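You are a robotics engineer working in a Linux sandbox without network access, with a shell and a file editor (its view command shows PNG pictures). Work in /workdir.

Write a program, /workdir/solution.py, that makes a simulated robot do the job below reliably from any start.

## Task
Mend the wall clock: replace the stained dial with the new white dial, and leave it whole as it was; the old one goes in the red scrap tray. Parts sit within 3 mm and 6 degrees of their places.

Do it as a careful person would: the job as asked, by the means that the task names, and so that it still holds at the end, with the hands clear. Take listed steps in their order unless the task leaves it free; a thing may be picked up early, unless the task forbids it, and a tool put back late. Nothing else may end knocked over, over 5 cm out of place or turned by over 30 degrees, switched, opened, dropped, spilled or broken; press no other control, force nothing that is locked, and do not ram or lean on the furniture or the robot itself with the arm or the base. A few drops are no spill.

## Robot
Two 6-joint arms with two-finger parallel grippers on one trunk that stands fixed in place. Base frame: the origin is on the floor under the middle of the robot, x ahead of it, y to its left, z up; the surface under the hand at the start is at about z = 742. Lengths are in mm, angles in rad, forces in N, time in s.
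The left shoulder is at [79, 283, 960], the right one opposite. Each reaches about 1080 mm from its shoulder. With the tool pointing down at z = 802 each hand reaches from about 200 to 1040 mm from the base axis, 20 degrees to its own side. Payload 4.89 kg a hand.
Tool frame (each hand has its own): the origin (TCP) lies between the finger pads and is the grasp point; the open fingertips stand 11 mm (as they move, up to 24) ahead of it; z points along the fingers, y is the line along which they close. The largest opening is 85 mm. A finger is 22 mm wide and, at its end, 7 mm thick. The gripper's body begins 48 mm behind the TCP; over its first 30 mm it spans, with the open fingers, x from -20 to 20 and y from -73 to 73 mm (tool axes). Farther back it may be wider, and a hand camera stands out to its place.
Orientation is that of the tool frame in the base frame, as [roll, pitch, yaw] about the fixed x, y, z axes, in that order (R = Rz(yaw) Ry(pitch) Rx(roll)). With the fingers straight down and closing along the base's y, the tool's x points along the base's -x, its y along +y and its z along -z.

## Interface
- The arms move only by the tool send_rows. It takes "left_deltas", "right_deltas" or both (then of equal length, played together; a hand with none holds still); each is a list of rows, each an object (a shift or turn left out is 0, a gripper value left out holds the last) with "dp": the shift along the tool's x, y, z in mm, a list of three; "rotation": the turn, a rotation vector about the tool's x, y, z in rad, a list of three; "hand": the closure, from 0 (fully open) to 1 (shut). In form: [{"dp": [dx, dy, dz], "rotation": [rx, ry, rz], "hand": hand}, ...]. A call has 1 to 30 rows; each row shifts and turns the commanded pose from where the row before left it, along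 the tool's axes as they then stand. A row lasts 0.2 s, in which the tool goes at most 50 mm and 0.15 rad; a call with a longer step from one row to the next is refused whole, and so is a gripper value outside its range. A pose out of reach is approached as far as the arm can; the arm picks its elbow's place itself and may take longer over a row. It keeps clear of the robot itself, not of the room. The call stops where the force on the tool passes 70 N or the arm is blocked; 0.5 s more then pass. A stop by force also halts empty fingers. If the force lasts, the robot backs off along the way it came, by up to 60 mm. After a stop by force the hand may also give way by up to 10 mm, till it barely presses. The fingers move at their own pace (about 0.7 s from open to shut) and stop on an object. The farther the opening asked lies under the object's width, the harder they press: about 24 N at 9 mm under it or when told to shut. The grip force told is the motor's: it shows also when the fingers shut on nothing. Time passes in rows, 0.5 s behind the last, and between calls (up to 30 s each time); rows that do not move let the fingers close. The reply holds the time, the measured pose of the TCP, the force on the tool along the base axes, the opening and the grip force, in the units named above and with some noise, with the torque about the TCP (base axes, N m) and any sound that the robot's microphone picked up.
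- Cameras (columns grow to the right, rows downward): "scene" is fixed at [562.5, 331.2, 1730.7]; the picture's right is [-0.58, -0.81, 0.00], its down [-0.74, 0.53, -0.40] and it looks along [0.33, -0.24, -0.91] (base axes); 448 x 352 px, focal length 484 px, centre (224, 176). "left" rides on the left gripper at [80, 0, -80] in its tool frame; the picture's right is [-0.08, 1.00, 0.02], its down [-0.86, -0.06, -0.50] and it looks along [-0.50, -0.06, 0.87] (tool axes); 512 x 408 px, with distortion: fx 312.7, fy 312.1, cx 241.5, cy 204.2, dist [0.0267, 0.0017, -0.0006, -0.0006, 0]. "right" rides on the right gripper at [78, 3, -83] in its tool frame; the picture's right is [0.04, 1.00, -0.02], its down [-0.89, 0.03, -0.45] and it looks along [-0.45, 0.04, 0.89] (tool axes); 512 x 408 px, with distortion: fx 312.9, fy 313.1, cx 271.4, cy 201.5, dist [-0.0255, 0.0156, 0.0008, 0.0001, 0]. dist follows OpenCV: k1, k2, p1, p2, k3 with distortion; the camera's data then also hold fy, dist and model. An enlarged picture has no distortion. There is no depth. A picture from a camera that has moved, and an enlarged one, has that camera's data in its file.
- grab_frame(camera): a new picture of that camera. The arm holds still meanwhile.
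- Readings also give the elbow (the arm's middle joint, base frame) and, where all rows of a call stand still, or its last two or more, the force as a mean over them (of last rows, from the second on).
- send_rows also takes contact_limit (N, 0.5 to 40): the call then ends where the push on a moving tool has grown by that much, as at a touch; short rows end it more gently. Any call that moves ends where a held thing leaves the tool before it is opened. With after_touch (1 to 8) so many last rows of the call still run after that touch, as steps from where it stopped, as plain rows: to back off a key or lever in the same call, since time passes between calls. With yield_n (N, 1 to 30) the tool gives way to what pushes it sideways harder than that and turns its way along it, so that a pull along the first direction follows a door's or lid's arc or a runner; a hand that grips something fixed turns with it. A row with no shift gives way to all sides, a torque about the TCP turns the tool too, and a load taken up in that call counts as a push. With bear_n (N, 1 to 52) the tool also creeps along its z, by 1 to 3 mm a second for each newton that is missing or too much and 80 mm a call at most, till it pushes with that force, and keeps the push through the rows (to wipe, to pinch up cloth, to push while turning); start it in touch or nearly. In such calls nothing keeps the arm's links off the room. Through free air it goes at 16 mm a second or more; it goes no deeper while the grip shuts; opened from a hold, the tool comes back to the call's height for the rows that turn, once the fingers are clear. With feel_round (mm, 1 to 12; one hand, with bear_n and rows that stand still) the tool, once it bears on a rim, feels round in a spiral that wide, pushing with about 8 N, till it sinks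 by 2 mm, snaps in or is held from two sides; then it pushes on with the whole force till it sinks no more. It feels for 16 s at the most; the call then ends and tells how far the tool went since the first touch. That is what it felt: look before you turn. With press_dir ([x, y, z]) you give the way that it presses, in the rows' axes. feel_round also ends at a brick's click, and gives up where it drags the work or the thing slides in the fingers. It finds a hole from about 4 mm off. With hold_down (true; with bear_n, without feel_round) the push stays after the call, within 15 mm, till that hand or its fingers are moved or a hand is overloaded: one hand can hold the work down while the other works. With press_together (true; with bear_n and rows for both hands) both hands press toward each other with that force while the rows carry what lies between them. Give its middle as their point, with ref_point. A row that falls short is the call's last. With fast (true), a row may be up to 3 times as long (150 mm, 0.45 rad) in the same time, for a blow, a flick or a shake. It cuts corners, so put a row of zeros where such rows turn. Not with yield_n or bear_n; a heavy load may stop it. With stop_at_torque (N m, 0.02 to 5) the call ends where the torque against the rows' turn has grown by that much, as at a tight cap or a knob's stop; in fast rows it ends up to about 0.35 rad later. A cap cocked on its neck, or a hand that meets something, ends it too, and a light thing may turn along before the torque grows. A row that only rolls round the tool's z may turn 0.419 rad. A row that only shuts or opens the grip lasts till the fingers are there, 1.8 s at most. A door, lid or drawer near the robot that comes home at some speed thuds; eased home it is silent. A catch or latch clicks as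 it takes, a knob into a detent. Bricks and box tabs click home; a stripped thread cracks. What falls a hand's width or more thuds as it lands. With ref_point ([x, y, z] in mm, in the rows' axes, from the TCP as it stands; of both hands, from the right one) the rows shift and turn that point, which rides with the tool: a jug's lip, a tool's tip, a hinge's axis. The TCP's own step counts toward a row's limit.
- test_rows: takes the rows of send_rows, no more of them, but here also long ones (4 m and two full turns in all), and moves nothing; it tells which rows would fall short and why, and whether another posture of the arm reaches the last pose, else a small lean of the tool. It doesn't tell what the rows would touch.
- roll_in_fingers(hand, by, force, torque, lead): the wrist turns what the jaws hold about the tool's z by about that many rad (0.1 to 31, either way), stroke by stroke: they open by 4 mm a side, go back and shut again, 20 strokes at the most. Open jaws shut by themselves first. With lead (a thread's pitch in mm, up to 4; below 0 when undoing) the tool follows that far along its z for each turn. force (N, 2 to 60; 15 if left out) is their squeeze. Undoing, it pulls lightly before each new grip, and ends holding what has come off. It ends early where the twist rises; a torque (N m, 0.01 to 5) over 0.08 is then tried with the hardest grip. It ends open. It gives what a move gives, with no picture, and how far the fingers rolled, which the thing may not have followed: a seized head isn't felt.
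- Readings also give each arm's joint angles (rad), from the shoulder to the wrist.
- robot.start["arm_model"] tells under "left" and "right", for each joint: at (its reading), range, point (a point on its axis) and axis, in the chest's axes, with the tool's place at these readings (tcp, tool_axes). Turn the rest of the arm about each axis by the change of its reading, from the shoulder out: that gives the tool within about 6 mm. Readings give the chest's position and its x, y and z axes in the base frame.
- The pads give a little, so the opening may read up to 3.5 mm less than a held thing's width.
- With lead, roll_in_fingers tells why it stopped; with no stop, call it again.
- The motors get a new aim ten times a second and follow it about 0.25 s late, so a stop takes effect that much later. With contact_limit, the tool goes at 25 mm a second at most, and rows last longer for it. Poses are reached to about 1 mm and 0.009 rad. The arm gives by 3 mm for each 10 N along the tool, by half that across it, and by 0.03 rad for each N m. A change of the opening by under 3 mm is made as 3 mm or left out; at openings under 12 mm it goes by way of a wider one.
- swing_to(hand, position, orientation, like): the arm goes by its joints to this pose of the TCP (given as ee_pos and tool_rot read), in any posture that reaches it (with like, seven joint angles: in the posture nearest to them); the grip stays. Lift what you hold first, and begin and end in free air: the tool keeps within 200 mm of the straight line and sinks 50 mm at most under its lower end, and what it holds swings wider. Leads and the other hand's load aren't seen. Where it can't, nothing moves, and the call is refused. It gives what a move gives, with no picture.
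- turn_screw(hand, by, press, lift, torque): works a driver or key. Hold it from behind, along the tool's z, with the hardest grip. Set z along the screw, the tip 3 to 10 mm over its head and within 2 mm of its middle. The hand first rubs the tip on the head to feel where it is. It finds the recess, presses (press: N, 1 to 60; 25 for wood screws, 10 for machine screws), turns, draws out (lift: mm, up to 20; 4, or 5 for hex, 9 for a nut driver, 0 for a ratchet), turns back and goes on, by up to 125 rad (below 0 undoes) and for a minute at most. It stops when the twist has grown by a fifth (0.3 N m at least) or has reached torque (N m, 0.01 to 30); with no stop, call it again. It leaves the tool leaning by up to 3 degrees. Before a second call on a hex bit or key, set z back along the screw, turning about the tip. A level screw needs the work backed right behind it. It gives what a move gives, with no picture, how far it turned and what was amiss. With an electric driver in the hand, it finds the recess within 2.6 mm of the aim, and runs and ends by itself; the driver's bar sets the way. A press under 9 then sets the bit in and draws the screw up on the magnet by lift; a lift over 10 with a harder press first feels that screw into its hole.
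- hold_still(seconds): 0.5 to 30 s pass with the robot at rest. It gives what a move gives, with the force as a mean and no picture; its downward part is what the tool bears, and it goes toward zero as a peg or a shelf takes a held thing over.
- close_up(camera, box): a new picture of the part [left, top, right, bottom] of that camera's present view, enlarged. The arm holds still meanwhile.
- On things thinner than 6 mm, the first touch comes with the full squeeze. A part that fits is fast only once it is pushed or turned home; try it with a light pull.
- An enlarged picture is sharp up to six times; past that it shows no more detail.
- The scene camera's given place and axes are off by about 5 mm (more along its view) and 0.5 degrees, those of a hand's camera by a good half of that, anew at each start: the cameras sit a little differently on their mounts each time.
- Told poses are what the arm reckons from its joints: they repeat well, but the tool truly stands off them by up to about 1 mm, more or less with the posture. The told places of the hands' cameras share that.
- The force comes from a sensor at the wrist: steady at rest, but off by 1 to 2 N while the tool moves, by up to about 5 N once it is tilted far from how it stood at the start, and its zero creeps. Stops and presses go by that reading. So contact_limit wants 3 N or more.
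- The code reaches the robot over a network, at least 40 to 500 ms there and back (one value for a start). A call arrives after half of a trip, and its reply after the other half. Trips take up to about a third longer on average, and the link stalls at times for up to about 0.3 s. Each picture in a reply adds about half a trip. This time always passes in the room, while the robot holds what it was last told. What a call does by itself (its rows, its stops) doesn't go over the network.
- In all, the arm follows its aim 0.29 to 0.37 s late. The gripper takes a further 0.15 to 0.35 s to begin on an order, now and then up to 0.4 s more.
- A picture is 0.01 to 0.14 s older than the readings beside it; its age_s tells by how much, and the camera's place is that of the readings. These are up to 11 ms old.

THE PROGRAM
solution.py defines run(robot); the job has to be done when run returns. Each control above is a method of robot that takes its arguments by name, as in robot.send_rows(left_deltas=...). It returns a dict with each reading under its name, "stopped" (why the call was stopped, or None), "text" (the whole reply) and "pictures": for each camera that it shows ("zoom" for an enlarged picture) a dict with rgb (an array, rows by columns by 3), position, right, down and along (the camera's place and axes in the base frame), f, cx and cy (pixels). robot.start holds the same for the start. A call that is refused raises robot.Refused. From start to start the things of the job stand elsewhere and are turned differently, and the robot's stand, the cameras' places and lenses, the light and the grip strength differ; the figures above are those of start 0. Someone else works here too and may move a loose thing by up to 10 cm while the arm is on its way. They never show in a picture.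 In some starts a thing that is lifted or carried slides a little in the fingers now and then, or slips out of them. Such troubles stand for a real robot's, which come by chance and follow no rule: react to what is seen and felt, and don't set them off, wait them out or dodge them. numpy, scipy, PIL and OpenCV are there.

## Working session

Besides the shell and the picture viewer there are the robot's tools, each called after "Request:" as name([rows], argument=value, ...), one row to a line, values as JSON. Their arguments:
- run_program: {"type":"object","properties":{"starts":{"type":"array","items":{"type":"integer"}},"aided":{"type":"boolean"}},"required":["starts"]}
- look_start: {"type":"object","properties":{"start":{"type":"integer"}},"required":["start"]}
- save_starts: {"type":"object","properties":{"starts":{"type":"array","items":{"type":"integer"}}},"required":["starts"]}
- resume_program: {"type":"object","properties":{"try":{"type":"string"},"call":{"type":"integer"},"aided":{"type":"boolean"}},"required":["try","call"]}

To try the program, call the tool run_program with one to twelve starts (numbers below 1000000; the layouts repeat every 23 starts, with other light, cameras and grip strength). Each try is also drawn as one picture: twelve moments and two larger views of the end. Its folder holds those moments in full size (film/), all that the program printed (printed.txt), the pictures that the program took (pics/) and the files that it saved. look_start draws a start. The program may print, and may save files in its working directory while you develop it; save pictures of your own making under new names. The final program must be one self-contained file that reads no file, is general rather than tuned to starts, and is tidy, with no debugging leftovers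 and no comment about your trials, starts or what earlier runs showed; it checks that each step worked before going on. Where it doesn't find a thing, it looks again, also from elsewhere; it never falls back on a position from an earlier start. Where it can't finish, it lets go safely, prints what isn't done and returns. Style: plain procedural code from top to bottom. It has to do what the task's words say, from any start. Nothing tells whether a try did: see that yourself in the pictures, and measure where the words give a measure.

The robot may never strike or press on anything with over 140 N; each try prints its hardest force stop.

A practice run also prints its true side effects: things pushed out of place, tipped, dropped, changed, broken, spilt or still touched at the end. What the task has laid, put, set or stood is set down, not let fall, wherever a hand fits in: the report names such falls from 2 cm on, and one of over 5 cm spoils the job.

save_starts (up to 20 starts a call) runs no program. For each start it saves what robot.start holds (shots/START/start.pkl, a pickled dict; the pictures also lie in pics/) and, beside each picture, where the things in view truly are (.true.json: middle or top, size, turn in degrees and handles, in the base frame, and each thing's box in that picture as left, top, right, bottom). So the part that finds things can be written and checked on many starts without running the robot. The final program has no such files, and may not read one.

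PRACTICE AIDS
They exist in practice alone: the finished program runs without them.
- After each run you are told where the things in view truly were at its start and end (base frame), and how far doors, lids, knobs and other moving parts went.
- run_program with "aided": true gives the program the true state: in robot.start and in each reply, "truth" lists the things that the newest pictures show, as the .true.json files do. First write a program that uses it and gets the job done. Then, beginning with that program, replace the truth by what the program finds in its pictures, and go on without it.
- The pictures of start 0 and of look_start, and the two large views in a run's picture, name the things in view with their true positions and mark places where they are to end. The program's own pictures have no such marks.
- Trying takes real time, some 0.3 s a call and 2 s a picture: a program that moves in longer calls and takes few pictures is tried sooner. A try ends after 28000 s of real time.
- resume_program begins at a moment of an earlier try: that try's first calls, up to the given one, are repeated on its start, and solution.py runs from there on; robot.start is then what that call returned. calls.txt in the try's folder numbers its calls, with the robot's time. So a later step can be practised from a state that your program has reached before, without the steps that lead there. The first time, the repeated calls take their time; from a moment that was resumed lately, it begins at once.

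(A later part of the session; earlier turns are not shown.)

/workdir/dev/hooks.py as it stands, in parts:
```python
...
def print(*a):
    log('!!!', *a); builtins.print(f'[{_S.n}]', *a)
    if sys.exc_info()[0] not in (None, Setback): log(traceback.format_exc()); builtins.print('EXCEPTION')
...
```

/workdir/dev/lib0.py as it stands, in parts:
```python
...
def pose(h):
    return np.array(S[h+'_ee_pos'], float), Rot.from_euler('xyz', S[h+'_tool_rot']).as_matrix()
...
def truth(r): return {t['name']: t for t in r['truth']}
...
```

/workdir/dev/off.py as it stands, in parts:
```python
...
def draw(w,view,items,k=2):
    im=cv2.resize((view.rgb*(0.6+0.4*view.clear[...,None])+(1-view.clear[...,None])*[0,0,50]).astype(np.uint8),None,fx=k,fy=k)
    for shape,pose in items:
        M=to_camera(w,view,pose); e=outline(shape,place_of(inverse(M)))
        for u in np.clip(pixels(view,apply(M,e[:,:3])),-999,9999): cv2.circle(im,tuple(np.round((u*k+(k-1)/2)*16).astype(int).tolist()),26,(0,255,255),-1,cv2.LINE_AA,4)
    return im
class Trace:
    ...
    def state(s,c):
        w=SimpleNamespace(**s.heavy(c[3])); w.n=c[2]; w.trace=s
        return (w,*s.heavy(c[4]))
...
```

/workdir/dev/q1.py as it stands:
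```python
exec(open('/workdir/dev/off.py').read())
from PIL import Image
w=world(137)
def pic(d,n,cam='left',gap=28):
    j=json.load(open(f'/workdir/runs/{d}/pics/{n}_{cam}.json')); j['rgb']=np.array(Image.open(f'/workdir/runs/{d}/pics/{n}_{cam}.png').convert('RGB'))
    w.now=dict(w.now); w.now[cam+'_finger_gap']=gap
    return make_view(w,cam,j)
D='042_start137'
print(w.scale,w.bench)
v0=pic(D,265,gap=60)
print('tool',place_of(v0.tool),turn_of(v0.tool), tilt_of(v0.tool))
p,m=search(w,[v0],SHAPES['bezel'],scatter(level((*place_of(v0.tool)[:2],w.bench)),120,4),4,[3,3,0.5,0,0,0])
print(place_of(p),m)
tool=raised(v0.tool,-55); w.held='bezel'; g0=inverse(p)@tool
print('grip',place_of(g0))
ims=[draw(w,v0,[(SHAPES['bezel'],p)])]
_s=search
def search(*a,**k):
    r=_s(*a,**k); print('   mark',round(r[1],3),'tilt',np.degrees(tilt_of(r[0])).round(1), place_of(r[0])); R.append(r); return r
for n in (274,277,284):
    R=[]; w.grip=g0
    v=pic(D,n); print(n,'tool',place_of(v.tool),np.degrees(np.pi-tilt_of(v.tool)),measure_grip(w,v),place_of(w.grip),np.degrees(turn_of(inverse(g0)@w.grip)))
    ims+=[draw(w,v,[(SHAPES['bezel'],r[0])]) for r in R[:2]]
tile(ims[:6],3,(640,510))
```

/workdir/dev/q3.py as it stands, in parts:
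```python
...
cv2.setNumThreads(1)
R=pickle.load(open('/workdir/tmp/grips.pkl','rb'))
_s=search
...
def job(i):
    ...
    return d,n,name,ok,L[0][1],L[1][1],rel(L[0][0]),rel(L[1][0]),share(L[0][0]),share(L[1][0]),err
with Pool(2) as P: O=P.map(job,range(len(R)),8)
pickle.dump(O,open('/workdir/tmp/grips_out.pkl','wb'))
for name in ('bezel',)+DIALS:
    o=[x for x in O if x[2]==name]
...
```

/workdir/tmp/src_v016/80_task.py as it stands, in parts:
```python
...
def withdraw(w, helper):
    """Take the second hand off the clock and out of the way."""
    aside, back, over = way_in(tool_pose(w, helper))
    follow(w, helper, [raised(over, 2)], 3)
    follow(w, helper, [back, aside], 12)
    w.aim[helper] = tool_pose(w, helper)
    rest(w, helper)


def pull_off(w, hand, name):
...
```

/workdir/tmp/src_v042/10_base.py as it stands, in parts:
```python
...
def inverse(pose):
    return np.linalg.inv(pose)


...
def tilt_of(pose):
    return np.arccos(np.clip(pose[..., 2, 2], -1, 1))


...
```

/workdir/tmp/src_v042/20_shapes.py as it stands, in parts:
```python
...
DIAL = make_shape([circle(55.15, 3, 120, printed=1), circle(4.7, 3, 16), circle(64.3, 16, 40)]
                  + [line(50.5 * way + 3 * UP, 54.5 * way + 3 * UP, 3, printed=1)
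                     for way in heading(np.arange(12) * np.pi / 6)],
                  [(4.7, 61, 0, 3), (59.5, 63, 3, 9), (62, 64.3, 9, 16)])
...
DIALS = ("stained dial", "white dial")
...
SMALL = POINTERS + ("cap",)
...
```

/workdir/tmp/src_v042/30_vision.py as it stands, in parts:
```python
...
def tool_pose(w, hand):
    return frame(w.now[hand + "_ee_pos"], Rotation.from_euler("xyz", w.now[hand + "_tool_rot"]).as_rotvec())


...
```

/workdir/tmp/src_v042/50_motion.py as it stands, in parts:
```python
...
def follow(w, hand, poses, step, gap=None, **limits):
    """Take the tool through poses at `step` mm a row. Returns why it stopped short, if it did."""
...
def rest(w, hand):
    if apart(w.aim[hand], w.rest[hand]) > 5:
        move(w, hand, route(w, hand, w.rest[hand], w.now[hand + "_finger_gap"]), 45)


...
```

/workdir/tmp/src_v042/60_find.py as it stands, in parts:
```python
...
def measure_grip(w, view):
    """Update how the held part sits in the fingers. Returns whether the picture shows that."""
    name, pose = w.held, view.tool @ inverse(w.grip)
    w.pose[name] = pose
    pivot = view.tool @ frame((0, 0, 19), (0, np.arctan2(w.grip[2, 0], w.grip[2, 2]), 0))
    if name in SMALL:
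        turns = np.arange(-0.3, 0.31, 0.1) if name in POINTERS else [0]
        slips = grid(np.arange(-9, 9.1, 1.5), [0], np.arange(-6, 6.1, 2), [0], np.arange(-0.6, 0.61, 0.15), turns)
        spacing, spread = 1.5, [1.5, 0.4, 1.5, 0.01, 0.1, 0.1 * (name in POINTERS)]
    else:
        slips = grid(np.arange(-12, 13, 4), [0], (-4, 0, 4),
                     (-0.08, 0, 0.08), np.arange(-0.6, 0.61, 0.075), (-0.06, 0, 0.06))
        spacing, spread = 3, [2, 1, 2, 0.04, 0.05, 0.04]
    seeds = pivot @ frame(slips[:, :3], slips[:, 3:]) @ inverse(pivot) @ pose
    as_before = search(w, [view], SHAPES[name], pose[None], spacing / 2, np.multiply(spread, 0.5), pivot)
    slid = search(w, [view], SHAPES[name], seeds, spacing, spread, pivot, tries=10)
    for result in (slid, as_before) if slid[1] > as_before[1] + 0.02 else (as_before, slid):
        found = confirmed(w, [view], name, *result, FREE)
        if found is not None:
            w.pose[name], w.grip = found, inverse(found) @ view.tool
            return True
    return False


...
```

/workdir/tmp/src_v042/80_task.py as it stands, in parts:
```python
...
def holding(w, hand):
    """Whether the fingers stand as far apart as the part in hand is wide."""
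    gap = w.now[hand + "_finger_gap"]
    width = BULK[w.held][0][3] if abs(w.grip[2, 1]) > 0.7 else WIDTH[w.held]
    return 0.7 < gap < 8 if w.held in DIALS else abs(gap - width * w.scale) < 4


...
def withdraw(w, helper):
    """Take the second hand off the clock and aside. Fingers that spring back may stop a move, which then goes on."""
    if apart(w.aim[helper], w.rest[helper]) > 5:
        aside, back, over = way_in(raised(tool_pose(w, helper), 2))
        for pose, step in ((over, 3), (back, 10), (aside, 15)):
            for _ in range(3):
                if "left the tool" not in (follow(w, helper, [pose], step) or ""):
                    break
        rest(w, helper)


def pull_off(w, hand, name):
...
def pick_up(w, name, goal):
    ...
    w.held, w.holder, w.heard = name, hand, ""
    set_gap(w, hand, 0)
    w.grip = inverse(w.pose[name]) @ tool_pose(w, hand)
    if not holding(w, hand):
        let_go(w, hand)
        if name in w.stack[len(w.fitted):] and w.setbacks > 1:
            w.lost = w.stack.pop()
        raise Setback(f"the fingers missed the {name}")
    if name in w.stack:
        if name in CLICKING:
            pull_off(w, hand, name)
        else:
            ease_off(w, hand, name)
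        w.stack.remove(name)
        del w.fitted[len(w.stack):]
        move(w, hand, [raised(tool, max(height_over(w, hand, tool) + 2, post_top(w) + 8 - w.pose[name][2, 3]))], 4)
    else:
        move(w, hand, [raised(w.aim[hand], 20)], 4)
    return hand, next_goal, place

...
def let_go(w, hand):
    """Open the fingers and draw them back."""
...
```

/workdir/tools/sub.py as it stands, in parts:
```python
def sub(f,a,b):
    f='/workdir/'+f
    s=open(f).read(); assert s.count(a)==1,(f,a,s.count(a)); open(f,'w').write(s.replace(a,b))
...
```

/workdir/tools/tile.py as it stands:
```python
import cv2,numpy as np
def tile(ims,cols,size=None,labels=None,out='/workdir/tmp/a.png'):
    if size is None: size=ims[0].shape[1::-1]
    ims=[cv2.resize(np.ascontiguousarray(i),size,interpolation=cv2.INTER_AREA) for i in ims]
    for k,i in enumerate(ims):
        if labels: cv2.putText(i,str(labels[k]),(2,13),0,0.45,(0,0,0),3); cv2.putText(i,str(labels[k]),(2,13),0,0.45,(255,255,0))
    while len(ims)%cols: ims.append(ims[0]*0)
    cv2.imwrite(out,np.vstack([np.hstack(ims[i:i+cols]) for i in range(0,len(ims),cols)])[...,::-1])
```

```bash
kill -- -$(cat /tmp/bash_jobs.1000/6197d4039a8f/pid); cd /workdir && python3 - <<'E'
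import pickle,os,numpy as np
R=pickle.load(open('tmp/grips.pkl','rb')); os.makedirs('tmp/grips',exist_ok=True)
for i,r in enumerate(R):
    pickle.dump(r,open(f"tmp/grips/{r[2]['held'].split()[0]}_{i:03d}.pkl",'wb'))
os.remove('tmp/grips.pkl')
s=open('dev/q3.py').read()
s=s.replace("R=pickle.load(open('/workdir/tmp/grips.pkl','rb'))","R=sorted(glob.glob(f'/workdir/tmp/grips/{sys.argv[1]}*.pkl'))").replace("=R[i];","=pickle.load(open(R[i],'rb'));").replace("with Pool(2) as P: O=P.map(job,range(len(R)),8)","O=[job(i) for i in range(len(R))]").replace("for name in ('bezel',)+DIALS:","for name in sorted({x[2] for x in O}):")
open('dev/q3.py','w').write(s)
E
export OMP_NUM_THREADS=1 OPENBLAS_NUM_THREADS=1; (python3 dev/q3.py white > tmp/q3w.txt 2>&1 &) ; time python3 dev/q3.py bezel
```

```text
bezel 110 as_before mark pct [0.51 0.56 0.66 0.71 0.92] share [0.22 0.24 0.3  0.48]
real	0m46.970s
user	0m44.811s
sys	0m1.386s
```

```bash
cd /workdir; export OMP_NUM_THREADS=1 OPENBLAS_NUM_THREADS=1; python3 dev/q3.py stained | cut -c1-170; cat tmp/q3w.txt | cut -c1-170
```

```text
stained dial 99 as_before mark pct [0.29 0.54 0.65 0.67 0.74] share [0.31 0.42 0.62 0.71]
   016_start8 809 True 0.29 0.68 [-1. -1. -1.  1. -1.  0.] [ 2. -2. -5.  4.  2. -0.] 0.63 0.63 [1.8 0.5]
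white dial 209 as_before mark pct [0.5  0.65 0.71 0.74 0.8 ] share [0.36 0.42 0.62 0.71]
   021_start46 190 True 0.63 0.63 [ 2. -1. -1.  1.  0. -0.] [ -2.   1. -11.   1.  28.   6.] 0.43 0.33 [1.7 0.4]
   021_start46 196 True 0.51 0.54 [-0.  0. -0.  0.  1.  0.] [  0.   1. -13.   2.  25.   5.] 0.45 0.34 [ 1.5 -0.3]
```

```bash
cd /workdir; export OMP_NUM_THREADS=1; cat > dev/q4.py <<'E'
exec(open('/workdir/dev/off.py').read())
T=Trace('021_start46'); ims=[];lab=[]
_s=search
def search(*a,**k):
    r=_s(*a,**k); L.append(r); return r
for c in T.calls:
    if c[1]=='measure_grip' and 185<c[2]<200:
        w,v=T.state(c); L=[]; measure_grip(w,v); print(c[2],w.held,[(round(r[1],2),np.degrees(tilt_of(r[0])).round(1)) for r in L],v.truth.get(w.held,{}).get('tilt'))
        ims+=[draw(w,v,[(DIAL,r[0])]) for r in L[:2]]; lab+=[f'{c[2]} before',f'{c[2]} slid']
tile(ims,4,(450,360),lab)
E
python3 dev/q4.py
```

```text
190 white dial [(np.float64(0.63), np.float64(1.4)), (np.float64(0.63), np.float64(29.9))] 1
193 white dial [(np.float64(0.56), np.float64(0.9)), (np.float64(0.55), np.float64(1.3))] 1
196 white dial [(np.float64(0.51), np.float64(0.7)), (np.float64(0.54), np.float64(25.8))] 1
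198 white dial [(np.float64(0.5), np.float64(1.1)), (np.float64(0.55), np.float64(1.3))] 0
```

View /workdir/tmp/a.png

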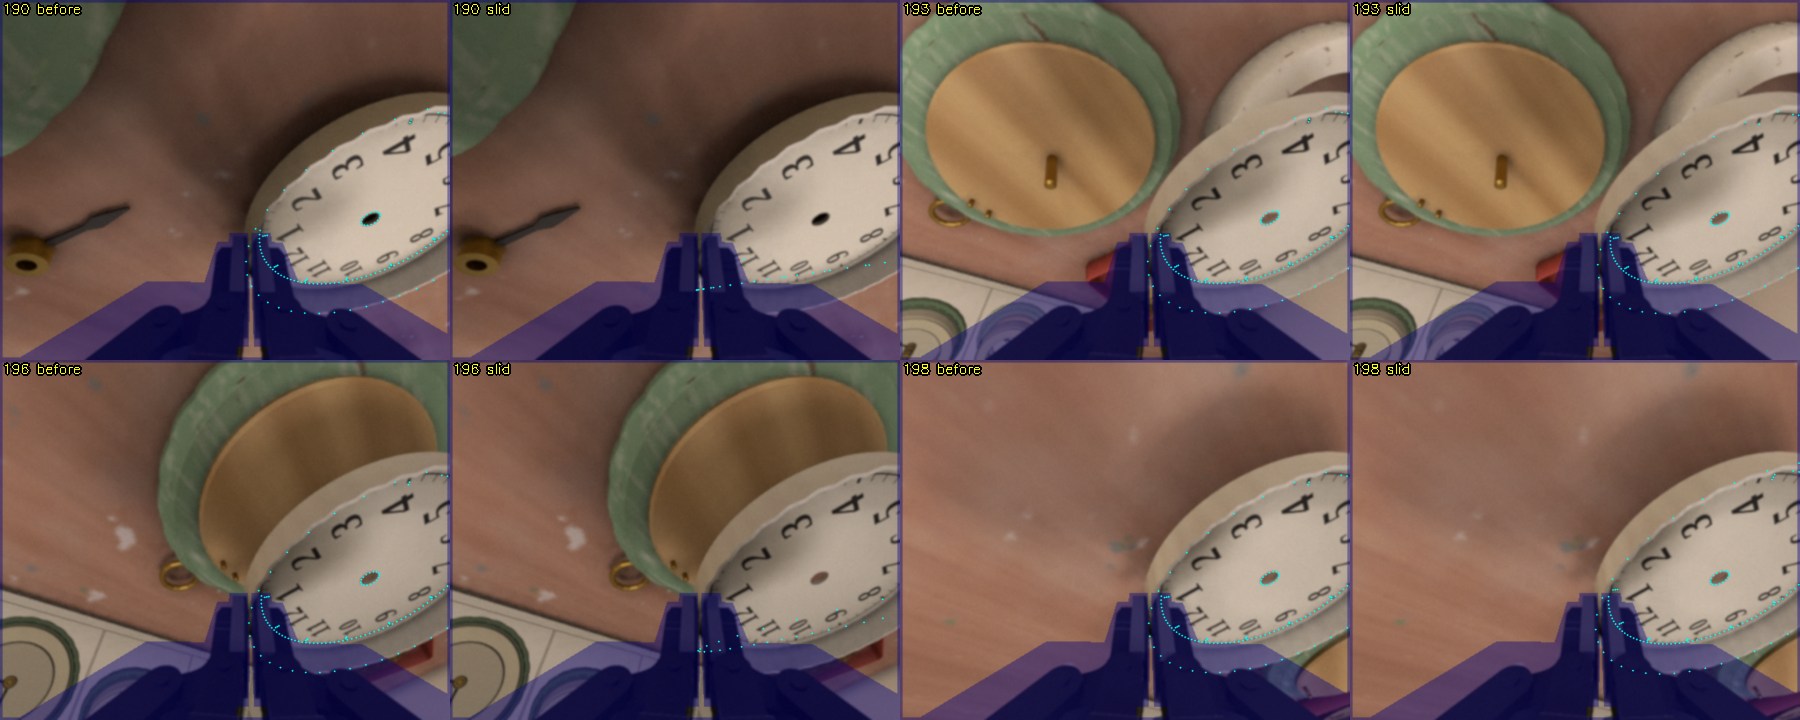

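```bash
cd /workdir; export OMP_NUM_THREADS=1; python3 - <<'E'
import sys; sys.path.insert(0,'tools')
from sub import sub
sub('src/60_find.py','''    for result in (slid, as_before) if slid[1] > as_before[1] + 0.02 else (as_before, slid):
''','''    # A large ring that has tipped in the fingers looks much like the clock's rims behind it.
    doubt = 0.02 + 0.4 * tilt_of(inverse(as_before[0]) @ slid[0]) * (name not in SMALL)
    for result in (slid, as_before) if slid[1] > as_before[1] + doubt else (as_before, slid):
''')
E
python3 dev/q1.py | grep tool; cd runs/042_start132/pics; python3 - <<'E'
from PIL import Image, ImageDraw
import json,glob
ns=[f for f in sorted(glob.glob('*.png')) if 'zoom' not in f and int(f[:3])>24]
print(len(ns))
W,H=250,199
im=Image.new('RGB',(W*7,H*((len(ns)+6)//7)))
for i,n in enumerate(ns):
    p=Image.open(n).convert('RGB').resize((W,H))
    j=json.load(open(n[:-3]+'json'))
    ImageDraw.Draw(p).text((4,4),n[:5]+' '+str([round(v) for v in j['position']]),fill=(255,255,0))
    im.paste(p,((i%7)*W,(i//7)*H))
im.save('/workdir/tmp/t137.png')
E
```

```text
tool [675.2  267.89 831.08] [0.08 3.14 0.  ] 3.133229423951854
274 tool [876.38 162.39 867.43] 0.0 True [ 3.6  78.39 44.4 ] [ 0.83 -0.68  0.  ]
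277 tool [892.85 164.33 872.09] 29.86273959512106 True [ 3.43 78.33 44.47] [ 0.8  -0.56  0.  ]
284 tool [687.04  54.46 827.5 ] 26.16621431147899 True [ 3.51 78.26 44.31] [ 0.37 -0.97  0.  ]
39
```

View /workdir/tmp/t137.png

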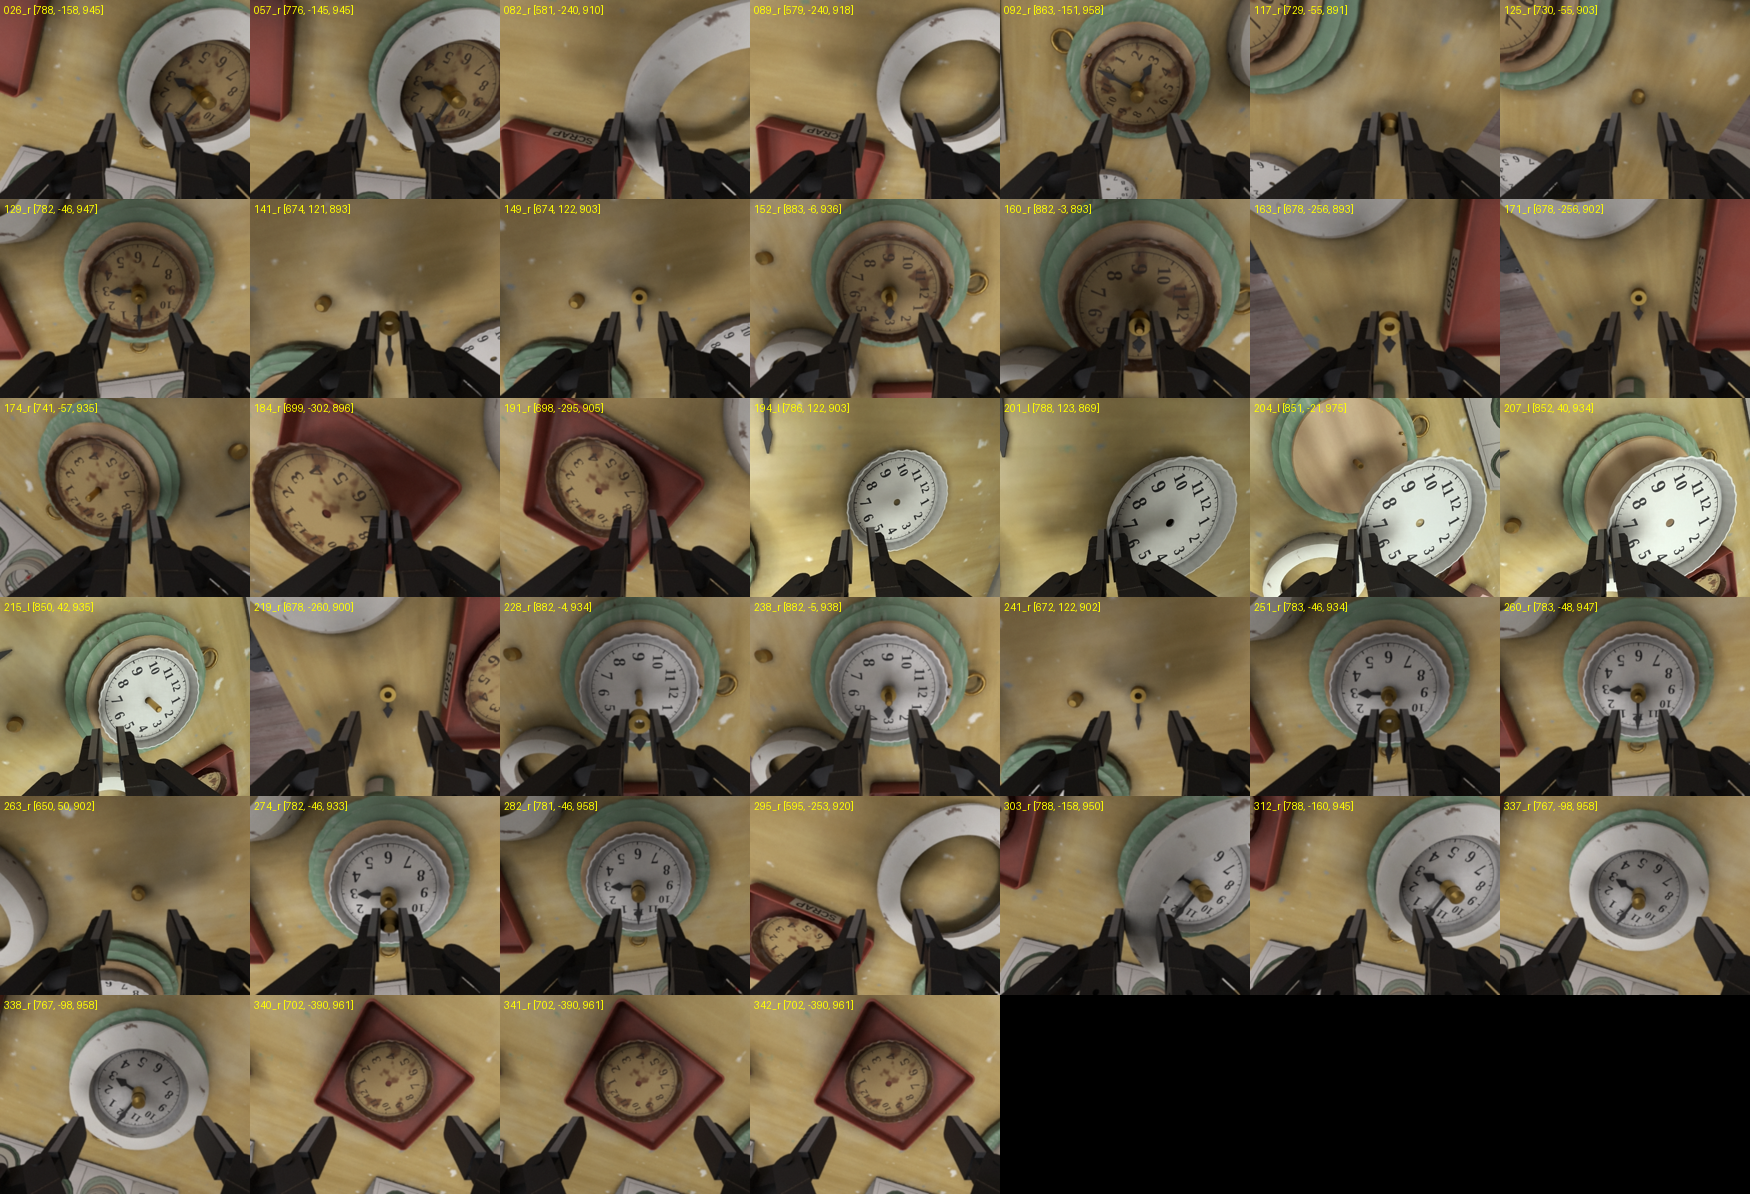

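```bash
cd /workdir; cat src/70_plan.py; sed -n 1,78p src/50_motion.py; sed -n 18,50p runs/042_start132/calls.txt | tr '\n' ';'
```

```text
# ---------------------------------------------------------------- choosing grips and places

WALL_FLARE = 0.195  # how far a dial's wall leans outward
HOVER = 4.0  # the height from which fingers feel their way down
STRADDLE = 62.0  # the opening of the fingers that stand either side of the cap
# How wide each part is where it is gripped.
WIDTH = {"bezel": 25.0, "cap": 16.0, "hour hand": 18.0, "minute hand": 18.0, "stained dial": 3.0, "white dial": 3.0}


def opening(w, name):
    """How wide the fingers open to take a part or to let it go."""
    return 13.0 if name in DIALS else WIDTH[name] * w.scale + 14


def pinches(places, yaws, rolls, leans, depth):
    """Tool poses whose pads, however they lean, are centred on `places` and reach `depth` below them."""
    side, slant = np.where(leans < 0, -1.0, 1.0), np.maximum(np.abs(leans), 1e-6)
    ahead = 21 * np.cos(slant) - np.maximum(0, depth - 21 * np.sin(slant)) * np.tan(slant)
    ahead = np.minimum(ahead, depth / np.tan(slant))
    low_corner = np.c_[-side * (ahead - depth * np.tan(slant)) / 2, 0 * side, np.full(len(side), -depth)]
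    return (level(places, yaws) @ frame(turn=np.outer(rolls, [1, 0, 0])) @ frame(low_corner) @ FINGERS_DOWN
            @ frame(turn=np.outer(leans, [0, 1, 0])) @ frame(np.outer(side, [10.5, 0, 0])))


def grips_for(w, name):
    """The ways to hold a part, as tool poses in its frame, with a cost for each."""
    s = w.scale
    if name in SMALL:
        # A pointer is held so that the camera sees its blade, and fingers that stand over the blade stop short of it.
        yaws = np.r_[np.arange(-3, 4) * 0.35, np.pi] if name in POINTERS else np.arange(-5, 7) * np.pi / 6
        yaws, leans = grid(yaws, (0, -0.15, 0.15, -0.3, 0.3)).T
        top, askew = (10 if name in POINTERS else 11) * s, np.abs(np.sin(yaws))
        over_blade = (name in POINTERS) & (askew > 0.5)
        grips = pinches(top * UP, yaws, 0 * leans, leans, top - 1.6 - 1.7 * over_blade)
        costs = 6 * np.abs(leans) + (5.5 if name in POINTERS else 0.4) * askew + over_blade + 0.6 * (np.cos(yaws) > 0)
    else:
        leans = [0] if name == "bezel" else (-0.3, -0.15, 0, 0.2, 0.4, 0.6, 0.8)
        where, side, leans = grid(np.radians(np.arange(30, 331, 10)), (-1, 1), leans).T
        radius, top, depth, flare = (73.2, 30, 11, 0) if name == "bezel" else (63.4, 16, 13 * s - 1.5, WALL_FLARE)
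        grips = pinches((radius * heading(where) + top * UP) * s, where + side * np.pi / 2, side * flare, leans, depth)
        costs = 4 * leans ** 2 + 2 * np.maximum(0, -leans)
    return grips @ frame((0, 0, -tip_length(WIDTH[name] * s))), costs


def tumbled_grips(w, name):
    """The ways to hold a small part that lies any way up: across its hub or by the hub's two ends."""
    pose, tip = w.pose[name], tip_length(WIDTH[name])
    askew = np.r_[np.arange(16) * np.pi / 8, np.arctan2(pose[2, 1], pose[2, 0]) + np.array([0, np.pi])]
    middles = np.vstack([level(5 * UP * w.scale, askew),
                         frame(BULK[name][0][3] / 2 * UP * w.scale, [(np.pi / 2, 0, 0), (-np.pi / 2, 0, 0)])])
    swing, along, deep = grid(np.arange(0, 6.28, np.pi / 20), (-7, -3, 0, 3, 7), (0, 3.4)).T
    holds = frame(turn=np.outer(swing, [0, 1, 0])) @ frame(np.c_[along, 0 * deep, deep - tip])
    grips = np.vstack(middles[:, None] @ holds)
    costs = np.tile(np.abs(along) / 5 + (deep == 0), len(middles)) + 2 * (np.pi - tilt_of(pose @ grips))
    blade = apply(inverse(grips), blade_of(SHAPES[name])[:, :3] * w.scale)
    on_blade = ((np.abs(blade[..., 0]) < 12) & (np.abs(blade[..., 1]) > 8) & (blade[..., 2] < tip + 0.7)).any(1)
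    good = ~on_blade & (tilt_of(pose @ grips) > np.pi - 1.15) & (np.abs((pose @ grips)[:, 2, 1]) < 0.5)
    return grips[good], costs[good]


def crowding(w, name, tools):
    """A cost for each tool pose by how much of the gripper, closing on a part, would be in or near other things."""
    shut, wide = WIDTH[name] * w.scale / 2, opening(w, name) / 2
    across = np.linspace(shut + 3, wide + 7, 5)
    swept = grid(np.linspace(-11, 11, 5), np.r_[across, -across], tip_length(2 * shut) - np.array([0, 8]))
    points = apply(tools, np.vstack([gripper_points(2 * wide), swept]))
    inside = (points[..., 2] < terrain(w, [name, "clutter"], points[..., :2], 0)).sum(1)
    near = (points[..., 2] < terrain(w, [name], points[..., :2], 2.5)).sum(1)
    return np.where(inside < 16, inside + near / 5, np.inf)


def standing(w, name, grips):
    """By grip: the pose over the ground, as upright as the tool can lean, in which a part is let go; and its cost."""
    leaning = FINGERS_DOWN @ frame(turn=np.outer(np.arange(-0.6, 0.95, 0.1), [0, 1, 0]))
    poses = np.vstack([np.tile(np.eye(4), (1, len(grips), 1, 1)), leaning[:, None] @ inverse(grips)])
    poses[..., :3, 3] = 0
    tools = poses @ grips
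    lowest = np.minimum(apply(poses, hull_of(w, name))[..., 2].min(-1),
                        apply(tools, gripper_points(WIDTH[name]))[..., 2].min(-1) - 0.5)
    costs = np.where(tools[..., 2, 2] < -0.55, 6 * tilt_of(poses) - lowest / 2, np.inf)
    return raised(poses, -lowest)[costs.argmin(0), np.arange(len(grips))], costs.min(0)


def touches(w, hand, point, leans, gap=0.0, short=(0,)):
    """Tool poses that put the fingertips on a point, or so far short of it, from all sides; with a cost for each."""
    yaws, leans, short = grid(np.radians(np.arange(0, 360, 15)), leans, short).T
    tools = pinches(point, yaws, 0 * leans, leans, 0.01) @ frame((0, 0, -tip_length(gap)))
    tools = frame(-short[:, None] * unit(tools[:, :3, 2] * [1, 1, 0])) @ tools
    return tools, 2 * leans ** 2 + (short / 17) ** 3 + strain(w, hand, raised(tools, 3), gap, terrain(w))


def way_in(tools):
    """The poses by which the second hand comes in from its side to just over a pose."""
    over = raised(tools, HOVER)
    aside = frame(-50 * unit(over[..., :3, 2] * [1, 1, 0])) @ over @ frame((0, 0, -80))
    return [aside, over @ frame((0, 0, -45)), over]


def helping_touches(w, helper, point, gap=0.0, short=(0,)):
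    """Touches for the second hand, which leans away to its own side: poses, costs and the fingers' opening."""
    tools, costs = touches(w, helper, point, np.r_[-9:-5, 6:12] / 10, gap, short)
    costs += 4 + 4 * SIDE[helper] * unit(tools[:, :3, 2] * [1, 1, 0]) @ heading(w.ahead + np.pi / 2)
    tips = grid((-11, 0, 11), np.outer((-1, 1), (gap / 2, gap / 2 + 7)).ravel(), tip_length(gap) - np.arange(0, 31, 6))
    points = apply(tools, np.vstack([tips, gripper_points(gap)]))
    over = points[..., 2] - terrain(w, (), points[..., :2], 3) - 0.25 * np.clip(points[..., 2] - point[2], 0, 28)
    good = (over.min(1) > -1) & (wall_room(w, helper, way_in(tools)[0]) > 0)
    return tools, np.where(good, costs, np.inf), gap


def side_by_side(tools, gap, others, costs, other_gap):
    """The best of the second hand's poses, and their costs beside each of the first hand's poses."""
    best = np.argsort(costs)[:300]
    room = room_between(tools, gap, raised(others[best], HOVER), other_gap)
    return others[best], np.where(room > 4, costs[best] + np.maximum(0, 14 - room) / 3, np.inf)


def steadying_poses(w, helper, name):
    """Touches that hold the clock down at its middle against a pull: on the cap, or on the dial either side of it."""
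    if name == "bezel":
        return helping_touches(w, helper, top_of(w, "cap"))
    return helping_touches(w, helper, place_of(seat_of(w, "hour hand")), STRADDLE, np.arange(0, 31, 5))


def tray_places(w, grips):
    """Poses of the old dial in the tray that leave room for its tab and the outer finger: by turn and by grip."""
    turns = level((0, 0, 0), np.radians(np.arange(0, 360, 10)))[:, None]
    dial = np.vstack([65 * heading(np.radians(np.arange(0, 360, 10))), grid([75], (-6, 6), [0])]) * w.scale
    finger = apply(grips, grid((-11, 11), (-20, 20), (0, 20)))
    points = apply(turns, np.concatenate([np.tile(dial, (len(grips), 1, 1)), finger], 1))[..., :2]
    room = (w.tray_size - 2 * TRAY_WALL - np.ptp(points, axis=2)).min(-1) / 2
    middles = np.concatenate([-(points.min(2) + points.max(2)) / 2, np.full(room.shape + (1,), TRAY_FLOOR)], -1)
    return w.pose["tray"] @ frame(middles) @ turns, np.maximum(0, min(12, room.max()) - room) / 3


def places_for(w, name, goal, grips):
    """The part's possible poses at a goal ("clock", "tray" or "bench"), by place and by grip, and their costs."""
    if goal == "tray":
        return tray_places(w, grips)
    if goal == "clock":
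        return np.tile(seat_of(w, name), (1, len(grips), 1, 1)), np.zeros((1, len(grips)))
    tumbled = tilt_of(w.pose[name]) > 0.7
    spots, spot_costs = parking_places(w, name, np.arange(8) * np.pi / 4 if tumbled else (0, -0.8, 0.8), 160)
    spot_costs += 0 if tumbled else np.abs(wrap(yaw_of(spots) - yaw_of(w.pose[name])))
    poses, costs = standing(w, name, grips)
    return spots[:, None] @ poses, spot_costs[:, None] + costs


def reach_costs(w, hand, name, tools, ignoring=None):
    """The cost of handling a part at these tool poses and just above them."""
    there = strain(w, hand, tools, opening(w, name), terrain(w, [name, ignoring]))
    return (there + strain(w, hand, raised(tools, 60))) / 2


def plan_move(w, name, goal):
    """Choose the hand, the grip and the place for taking a part to its goal.

    Where no grip serves both ends, the plan leads to a place on the bench from which one does."""
    tumbled = name in SMALL and whereabouts(w, name) == "astray"
    grips, grip_costs = tumbled_grips(w, name) if tumbled else grips_for(w, name)
    here = grip_costs + crowding(w, name, w.pose[name] @ grips) + w.setbacks * w.dice.random(len(grips))
    best = np.argsort(here + standing(w, name, grips)[1])[:440]
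    grips, grip_costs, tools = grips[best], grip_costs[best], w.pose[name] @ grips[best]
    hands = HANDS if name in DIALS else [w.main]
    places, place_costs = places_for(w, name, goal, grips)
    taking = {hand: here[best] + (hand != w.main) + (strain(w, hand, tools) + strain(w, hand, raised(tools, 60))) / 2
              for hand in HANDS}
    if name in CLICKING and name in w.stack:
        taking[w.main] += side_by_side(tools, WIDTH[name], *steadying_poses(w, OTHER[w.main], name))[1].min(1)
    leaving = {hand: place_costs + reach_costs(w, hand, name, places @ grips, goal) for hand in hands}
    plans = []
    for hand in hands:
        costs = taking[hand] + leaving[hand]
        place, grip = np.unravel_index(costs.argmin(), costs.shape)
        plans.append((costs.min(), hand, grips[grip], goal, places[place, grip]))
    if min(plan[0] for plan in plans) > (5 if name in DIALS else 1e6):
        stops, stop_costs = parking_places(w, name, np.radians(np.arange(0, 360, 30)), 600)
        there = {hand: reach_costs(w, hand, name, stops[:, None] @ grips) for hand in HANDS}
        onward = np.min([(there[hand] + grip_costs + (hand != w.main) + leaving[hand].min(0)).min(1)
                         for hand in hands], axis=0)
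        for hand in HANDS:
            costs = 2 + taking[hand] + there[hand] + (stop_costs + np.minimum(onward, 30))[:, None]
            place, grip = np.unravel_index(costs.argmin(), costs.shape)
            plans.append((costs.min(), hand, grips[grip], "bench", stops[place]))
    cost, *plan = min(plans, key=lambda each: each[0])
    if not np.isfinite(cost):
        raise Setback(f"no grip takes the {name} to the {goal}")
    return plan


# ---------------------------------------------------------------- moving the arms

TOOL_LENGTH, WRIST_LINK, WRIST_OFFSET = 242.0, 100.0, 134.0
LONGEST_SPAN, WIDEST_ROLL = 813.0, 2.95
SIDE = {"left": 1, "right": -1}
OTHER = {"left": "right", "right": "left"}
FINGERS_DOWN = frame(turn=(np.pi, 0, 0))


def posture(w, hand, tools):
    """For tool poses: how far the arm stretches, the last joint's angle, and where the forearm ends."""
    x, z = tools[..., :3, 0], tools[..., :3, 2]
    wrist = place_of(tools) - TOOL_LENGTH * z - w.shoulder[hand]
    offset = SIDE[hand] * WRIST_OFFSET
    distance = np.hypot(wrist[..., 0], wrist[..., 1])
    pan = np.arctan2(wrist[..., 1], wrist[..., 0]) + np.arcsin(np.clip(offset / distance, -1, 1))
    across = heading(pan + np.pi / 2)
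    link = unit(np.cross(z, across))
    forearm_end = wrist - WRIST_LINK * link + offset * across
    roll = np.arctan2((np.cross(x, link) * z).sum(-1), -(link * x).sum(-1))
    return np.linalg.norm(forearm_end, axis=-1), roll, forearm_end + w.shoulder[hand]


def gripper_points(gap):
    """Points on the outside of the fingers, the gripper's body and its camera, in the tool frame."""
    half, tip = gap / 2, tip_length(gap)
    points = np.vstack([grid((-11, 0, 11), (half, half + 7), (tip,)), grid((-8, 8), (half + 13,), (tip - 5,)),
                        grid((-19, 19), (half + 4, half + 30), (tip - 44,)),
                        grid((-20, 20), (0, 30, 60 + gap / 7), (-50,)),
                        grid((-42, 42), (-30, 30), (-80,)), grid((62, 84, 106), (-24, 0, 24), (-68,))])
    return np.vstack([points, points * [1, -1, 1]])


def gripper_boxes(gap):
    """Boxes (low corner, high corner) round the gripper, its camera and the wrist, on the tool's +y side."""
    half, tip = gap / 2, tip_length(gap)
    sizes = ((11, half, half + 7, tip - 5, tip), (11, half, half + 14, tip - 24, tip - 5),
             (11, half, half + 14, tip - 40, tip - 24),
             (19, 0, half + 30, -44, tip - 40), (20, 0, 60 + gap / 7, -78, -44),
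             (51, 0, 22, -190, -78), (40, 0, 40, -190, -78), (22, 0, 51, -190, -78), (58, 0, 58, -300, -190))
    return np.array([((-x, inner, back), (x, outer, front)) for x, inner, outer, back, front in sizes]
                    + [((40, 0, -120), (106, 24, -68))], np.float32)


def room_between(tools, gap, others, other_gap):
    """The least distance between the two grippers, by pose of the one and by pose of the other."""
    rooms = np.full((len(tools), len(others)), np.inf)
    between = inverse(tools)[:, None] @ others
    for poses, moved, fixed in ((between, other_gap, gap), (inverse(between), gap, other_gap)):
        points = np.vstack([grid(np.linspace(x0, x1, 3), np.unique([-y1, -y0, y0, y1]), [front])
                            for (x0, y0, _), (x1, y1, front) in gripper_boxes(moved)])
        x, y, z = np.moveaxis(apply(poses.astype(np.float32), points.astype(np.float32)), 3, 0)
        folded = np.stack([x, np.abs(y), z])
        for low, high in gripper_boxes(fixed)[..., None, None, None]:
            rooms = np.minimum(rooms, np.sqrt(((folded - np.clip(folded, low, high)) ** 2).sum(0).min(2)))
    return rooms


def wall_room(w, hand, tools):
    """For tool poses: how much room the gripper, the wrist and the forearm leave to the wall."""
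    wrist, forearm_end = place_of(tools @ frame((0, 0, -TOOL_LENGTH))), posture(w, hand, tools)[2]
    return np.min([inside_border(w.wall, middle) - radius
                   for middle, radius in ((place_of(tools), 120), (wrist, 65), (forearm_end, 65))], axis=0)


def strain(w, hand, tools, gap=None, heights=None):
    """A cost for each tool pose: infinite where it is out of reach, too near the wall or into the terrain."""
    (span, roll, _), room = posture(w, hand, tools), wall_room(w, hand, tools)
    costs = (np.maximum(0, span - 775) / 25 + np.maximum(0, span - 804) + np.maximum(0, 40 - room) / 20
             + np.abs(roll) / 8 + np.maximum(0, np.abs(roll) - 2.5) * 4)
    good = (span < LONGEST_SPAN) & (span > 330) & (np.abs(roll) < WIDEST_ROLL) & (room > 0)
    if heights is not None:
        points = apply(tools[good], gripper_points(gap))
        good[good] = (points[..., 2] > map_value(heights, points) - 1).all(-1)
    return np.where(good, costs, np.inf)


def send(w, hand, rows, **limits):
18 27.1 s grab_frame;19 27.3 s close_up;20 33.3 s send_rows;21 33.4 s grab_frame;22 35.5 s send_rows;23 37.6 s send_rows;24 39.2 s send_rows;25 43.7 s send_rows;26 49.8 s send_rows;27 50.8 s send_rows;28 51.8 s send_rows;29 52.9 s send_rows;30 53.9 s send_rows;31 56.2 s send_rows;32 59.4 s send_rows;33 60.8 s send_rows;34 63.9 s send_rows;35 65.3 s send_rows;36 68.4 s send_rows;37 70.6 s send_rows;38 73.3 s send_rows;39 75.1 s send_rows;40 77.1 s send_rows;41 81.6 s send_rows;42 83.2 s send_rows;43 85.5 s send_rows;44 87.3 s send_rows;45 87.3 s grab_frame;46 89.5 s send_rows;47 90.5 s send_rows;48 92.6 s send_rows;49 94.2 s send_rows;50 98.7 s send_rows;
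```

```bash
cd /workdir; cat > solution.py <<'E'
def run(robot):
    print(robot.start["text"])
    r = robot.hold_still(seconds=1)
    print(r["left_ee_pos"], r["right_ee_pos"])
E
```

```text
(no output)
```

Request:
resume_program(try="042_start132", call=41)

```text
start 132: the program ran to its end; ended at 83 s after 1 calls; force stops 0; side effects: ck bezel is still touched; picture: runs/044_start132/film.png
truly, at the start (base frame, mm): clock case middle [867.0, -81.0, 767.0], turned -111.0 degrees; white dial middle [880.0, 191.0, 744.0], turned 12.0 degrees; hour hand middle [849.0, -88.0, 775.0], turned 159.0 degrees; minute hand middle [875.0, -84.0, 785.0], turned -111.0 degrees; brass hand cap middle [854.0, -76.0, 798.0], turned -111.0 degrees; cream bezel middle [854.0, -76.0, 777.0], turned -111.0 degrees; stained dial middle [858.0, -77.0, 775.0], turned -111.0 degrees; scrap top [793.0, -362.0, 740.0], turned -110.0 degrees; red scrap tray middle [793.0, -362.0, 748.0], turned -110.0 degrees; green paint sample middle [576.0, -478.0, 756.0], turned -77.0 degrees; blue paint sample middle [578.0, -600.0, 756.0], turned -85.0 degrees; fern stamp middle [704.0, -619.0, 749.0], turned 2.0 degrees; pink knob pack middle [813.0, -624.0, 754.0], turned -81.0 degrees; dark wax puck middle [630.0, -688.0, 750.0], turned 61.0 degrees
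truly, at the end (base frame, mm): clock case middle [867.0, -81.0, 767.0], turned -112.0 degrees; white dial middle [880.0, 191.0, 744.0], turned 12.0 degrees; hour hand middle [849.0, -88.0, 775.0], turned 158.0 degrees; minute hand middle [875.0, -84.0, 785.0], turned -112.0 degrees; brass hand cap middle [854.0, -76.0, 798.0], turned -112.0 degrees; cream bezel middle [855.0, -76.0, 791.0], turned -112.0 degrees; stained dial middle [858.0, -77.0, 775.0], turned -112.0 degrees; red scrap tray middle [793.0, -362.0, 748.0], turned -110.0 degrees; leaflet middle [1137.0, -146.0, 868.0], turned -100.0 degrees; green paint sample middle [576.0, -478.0, 756.0], turned -77.0 degrees
time: 81.6
left_ee_pos: [397.6, 191.3, 1073.7]
left_tool_rot: [3.101, -0.003, -2.878]
left_force: [-0.1, 0.2, -0.1]
left_torque: [0.0, -0.01, 0.03]
left_finger_gap: 0.0
left_grasp_force: 23.1
left_joint angles: [0.281, -0.223, 0.0, 1.939, 1.693, 1.604, 0.545]
left_elbow: [-32.8, 438.9, 1374.0]
right_ee_pos: [865.8, -147.7, 816.6]
right_tool_rot: [-3.135, 0.0, -2.993]
right_force: [0.8, 0.0, -2.0]
right_torque: [-0.11, 0.08, 0.0]
right_finger_gap: 25.6
right_grasp_force: 40.0
right_joint angles: [0.169, 1.038, 0.0, 0.836, 1.874, 1.578, 0.023]
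right_elbow: [420.0, -351.1, 1176.0]
left joints allow a turn about the tool's z of: [3.491, -2.443]
chest position: [-0.0, 0.0, 959.9]
chest axes: [[1.0, 0.0001, -0.0001], [-0.0001, 1.0, 0.0], [0.0001, 0.0, 1.0]]
[397.7, 191.3, 1073.8] [865.8, -147.7, 816.6]
```

```bash
cd /workdir; python3 - <<'E'
import sys; sys.path.insert(0,'tools')
from sub import sub
sub('src/80_task.py','''                    break
        rest(w, helper)
''','''                    break
        w.aim[helper] = tool_pose(w, helper)
        rest(w, helper)
''')
sub('src/80_task.py','''    if name in w.stack:
        w.held = None
    elif name and holding(w, hand):
''','''    if name in w.stack and holding(w, hand):
        follow(w, hand, [w.pose[name] @ w.grip], 1, contact_limit=4)
        let_go(w, hand)
    elif name in w.stack:
        w.held = None
    elif name and holding(w, hand):
''')
E
sed -n '/^def travel/,$p' src/50_motion.py; grep -n "helper\|#.* l \|#.* r " runs/041_start51/log.txt | sed -n 20,34p | cut -c1-200; ./build.sh final; awk 'length>120' solution.py | wc -l
```

```text
def travel(w, hand, goal, gap=None):
    """Go to a pose in free air, with the other arm out of the way."""
    rest(w, OTHER[hand])
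    way = route(w, hand, goal, max(gap or 0, w.now[hand + "_finger_gap"]))
    if way[0][2, 3] > w.aim[hand][2, 3] + 8:
        move(w, hand, way[:1], 15)
    move(w, hand, way, 24 if w.held else 40, gap)


def go_and_see(w, hand, point, distance, yaw=None, lean=0.0):
    """Take a hand's camera to where it sees a point from this far, and look."""
    yaws, leans, distances = grid(np.radians(np.arange(0, 360, 15)), (-0.6, -0.4, -0.2, 0, 0.2, 0.4),
                                  distance + np.array([0, 40, 90])).T
    tools = level(point, yaws) @ FINGERS_DOWN @ frame(turn=np.outer(leans, [0, 1, 0]))
    tools = tools @ frame(-place_of(w.mount[hand]) - np.outer(distances, unit(np.array([-0.4, 0, 1]))))
    swing = 0.3 * wrap(yaws - yaw_of(w.aim[hand])) if yaw is None else 2 * wrap(yaws - yaw)
    costs = (strain(w, hand, tools, 85, terrain(w) + 25) + np.abs(swing) + 2 * np.abs(leans - lean)
             + (distances - distance) / 50)
    if not np.isfinite(costs.min()):
        raise Setback(f"the {hand} camera cannot get to see {np.round(point)}")
    travel(w, hand, tools[costs.argmin()], 85)
    return look(w, hand)


50:      #34 t=65 r 7r  p=[772.3, 150.6, 828.3] F=[-0.1, -0.2, -0.3] gap=0.0/20  
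51:      #35 t=67 r 6r  p=[781.9, 114.1, 852.7] F=[-0.7, -0.4, -0.3] gap=0.0/20  
52:      #36 t=70 r 7r  p=[802.0, 37.6, 872.8] F=[-0.7, -0.1, -0.2] gap=0.0/20  
53:      #37 t=73 r 15r  p=[368.5, -160.5, 1065.4] F=[-0.6, -0.2, 0.4] gap=0.0/20  
54:      #38 t=76 l 11r  p=[756.4, 233.1, 844.2] F=[-0.8, 0.5, -1.4] gap=25.2/24  
57:      #39 t=77 l 2r  p=[755.9, 233.0, 858.2] F=[-0.3, 0.4, -1.5] gap=25.2/25  
58:      #40 t=80 l 11r  p=[719.8, 29.2, 821.3] F=[-0.7, 0.6, -0.5] gap=25.2/25  
62:      #42 t=82 l 2r  p=[719.2, 28.7, 816.1] F=[-0.7, 0.3, -1.0] gap=25.2/24  
63:      #43 t=85 l 11r {'contact_limit': 4} p=[719.0, 29.1, 780.3] F=[-0.2, 0.6, -0.6] gap=25.2/25  
64:      #44 t=87 l 14r {'contact_limit': 3} p=[719.8, 29.4, 776.9] F=[-0.5, 0.4, 0.1] gap=25.2/25 stopped in row 8 (left hand): the force on the tool changed by as much as was asked 
65:      #45 t=89 l 2r  p=[719.8, 29.4, 776.9] F=[-0.9, 0.8, -0.1] gap=37.7/0  
66:      #46 t=92 l 9r  p=[719.5, 28.8, 832.0] F=[-0.7, 1.0, -0.7] gap=37.7/0  
71:      #48 t=98 l 22r  p=[769.0, 164.0, 869.6] F=[-0.6, 0.2, -0.2] gap=45.5/0  
78:      #50 t=100 l 6r  p=[768.0, 163.6, 834.6] F=[-0.9, 0.9, 0.1] gap=29.6/0  
79:      #51 t=101 l 2r  p=[768.0, 163.7, 834.7] F=[-0.8, 0.9, 0.2] gap=29.6/0  
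0
```

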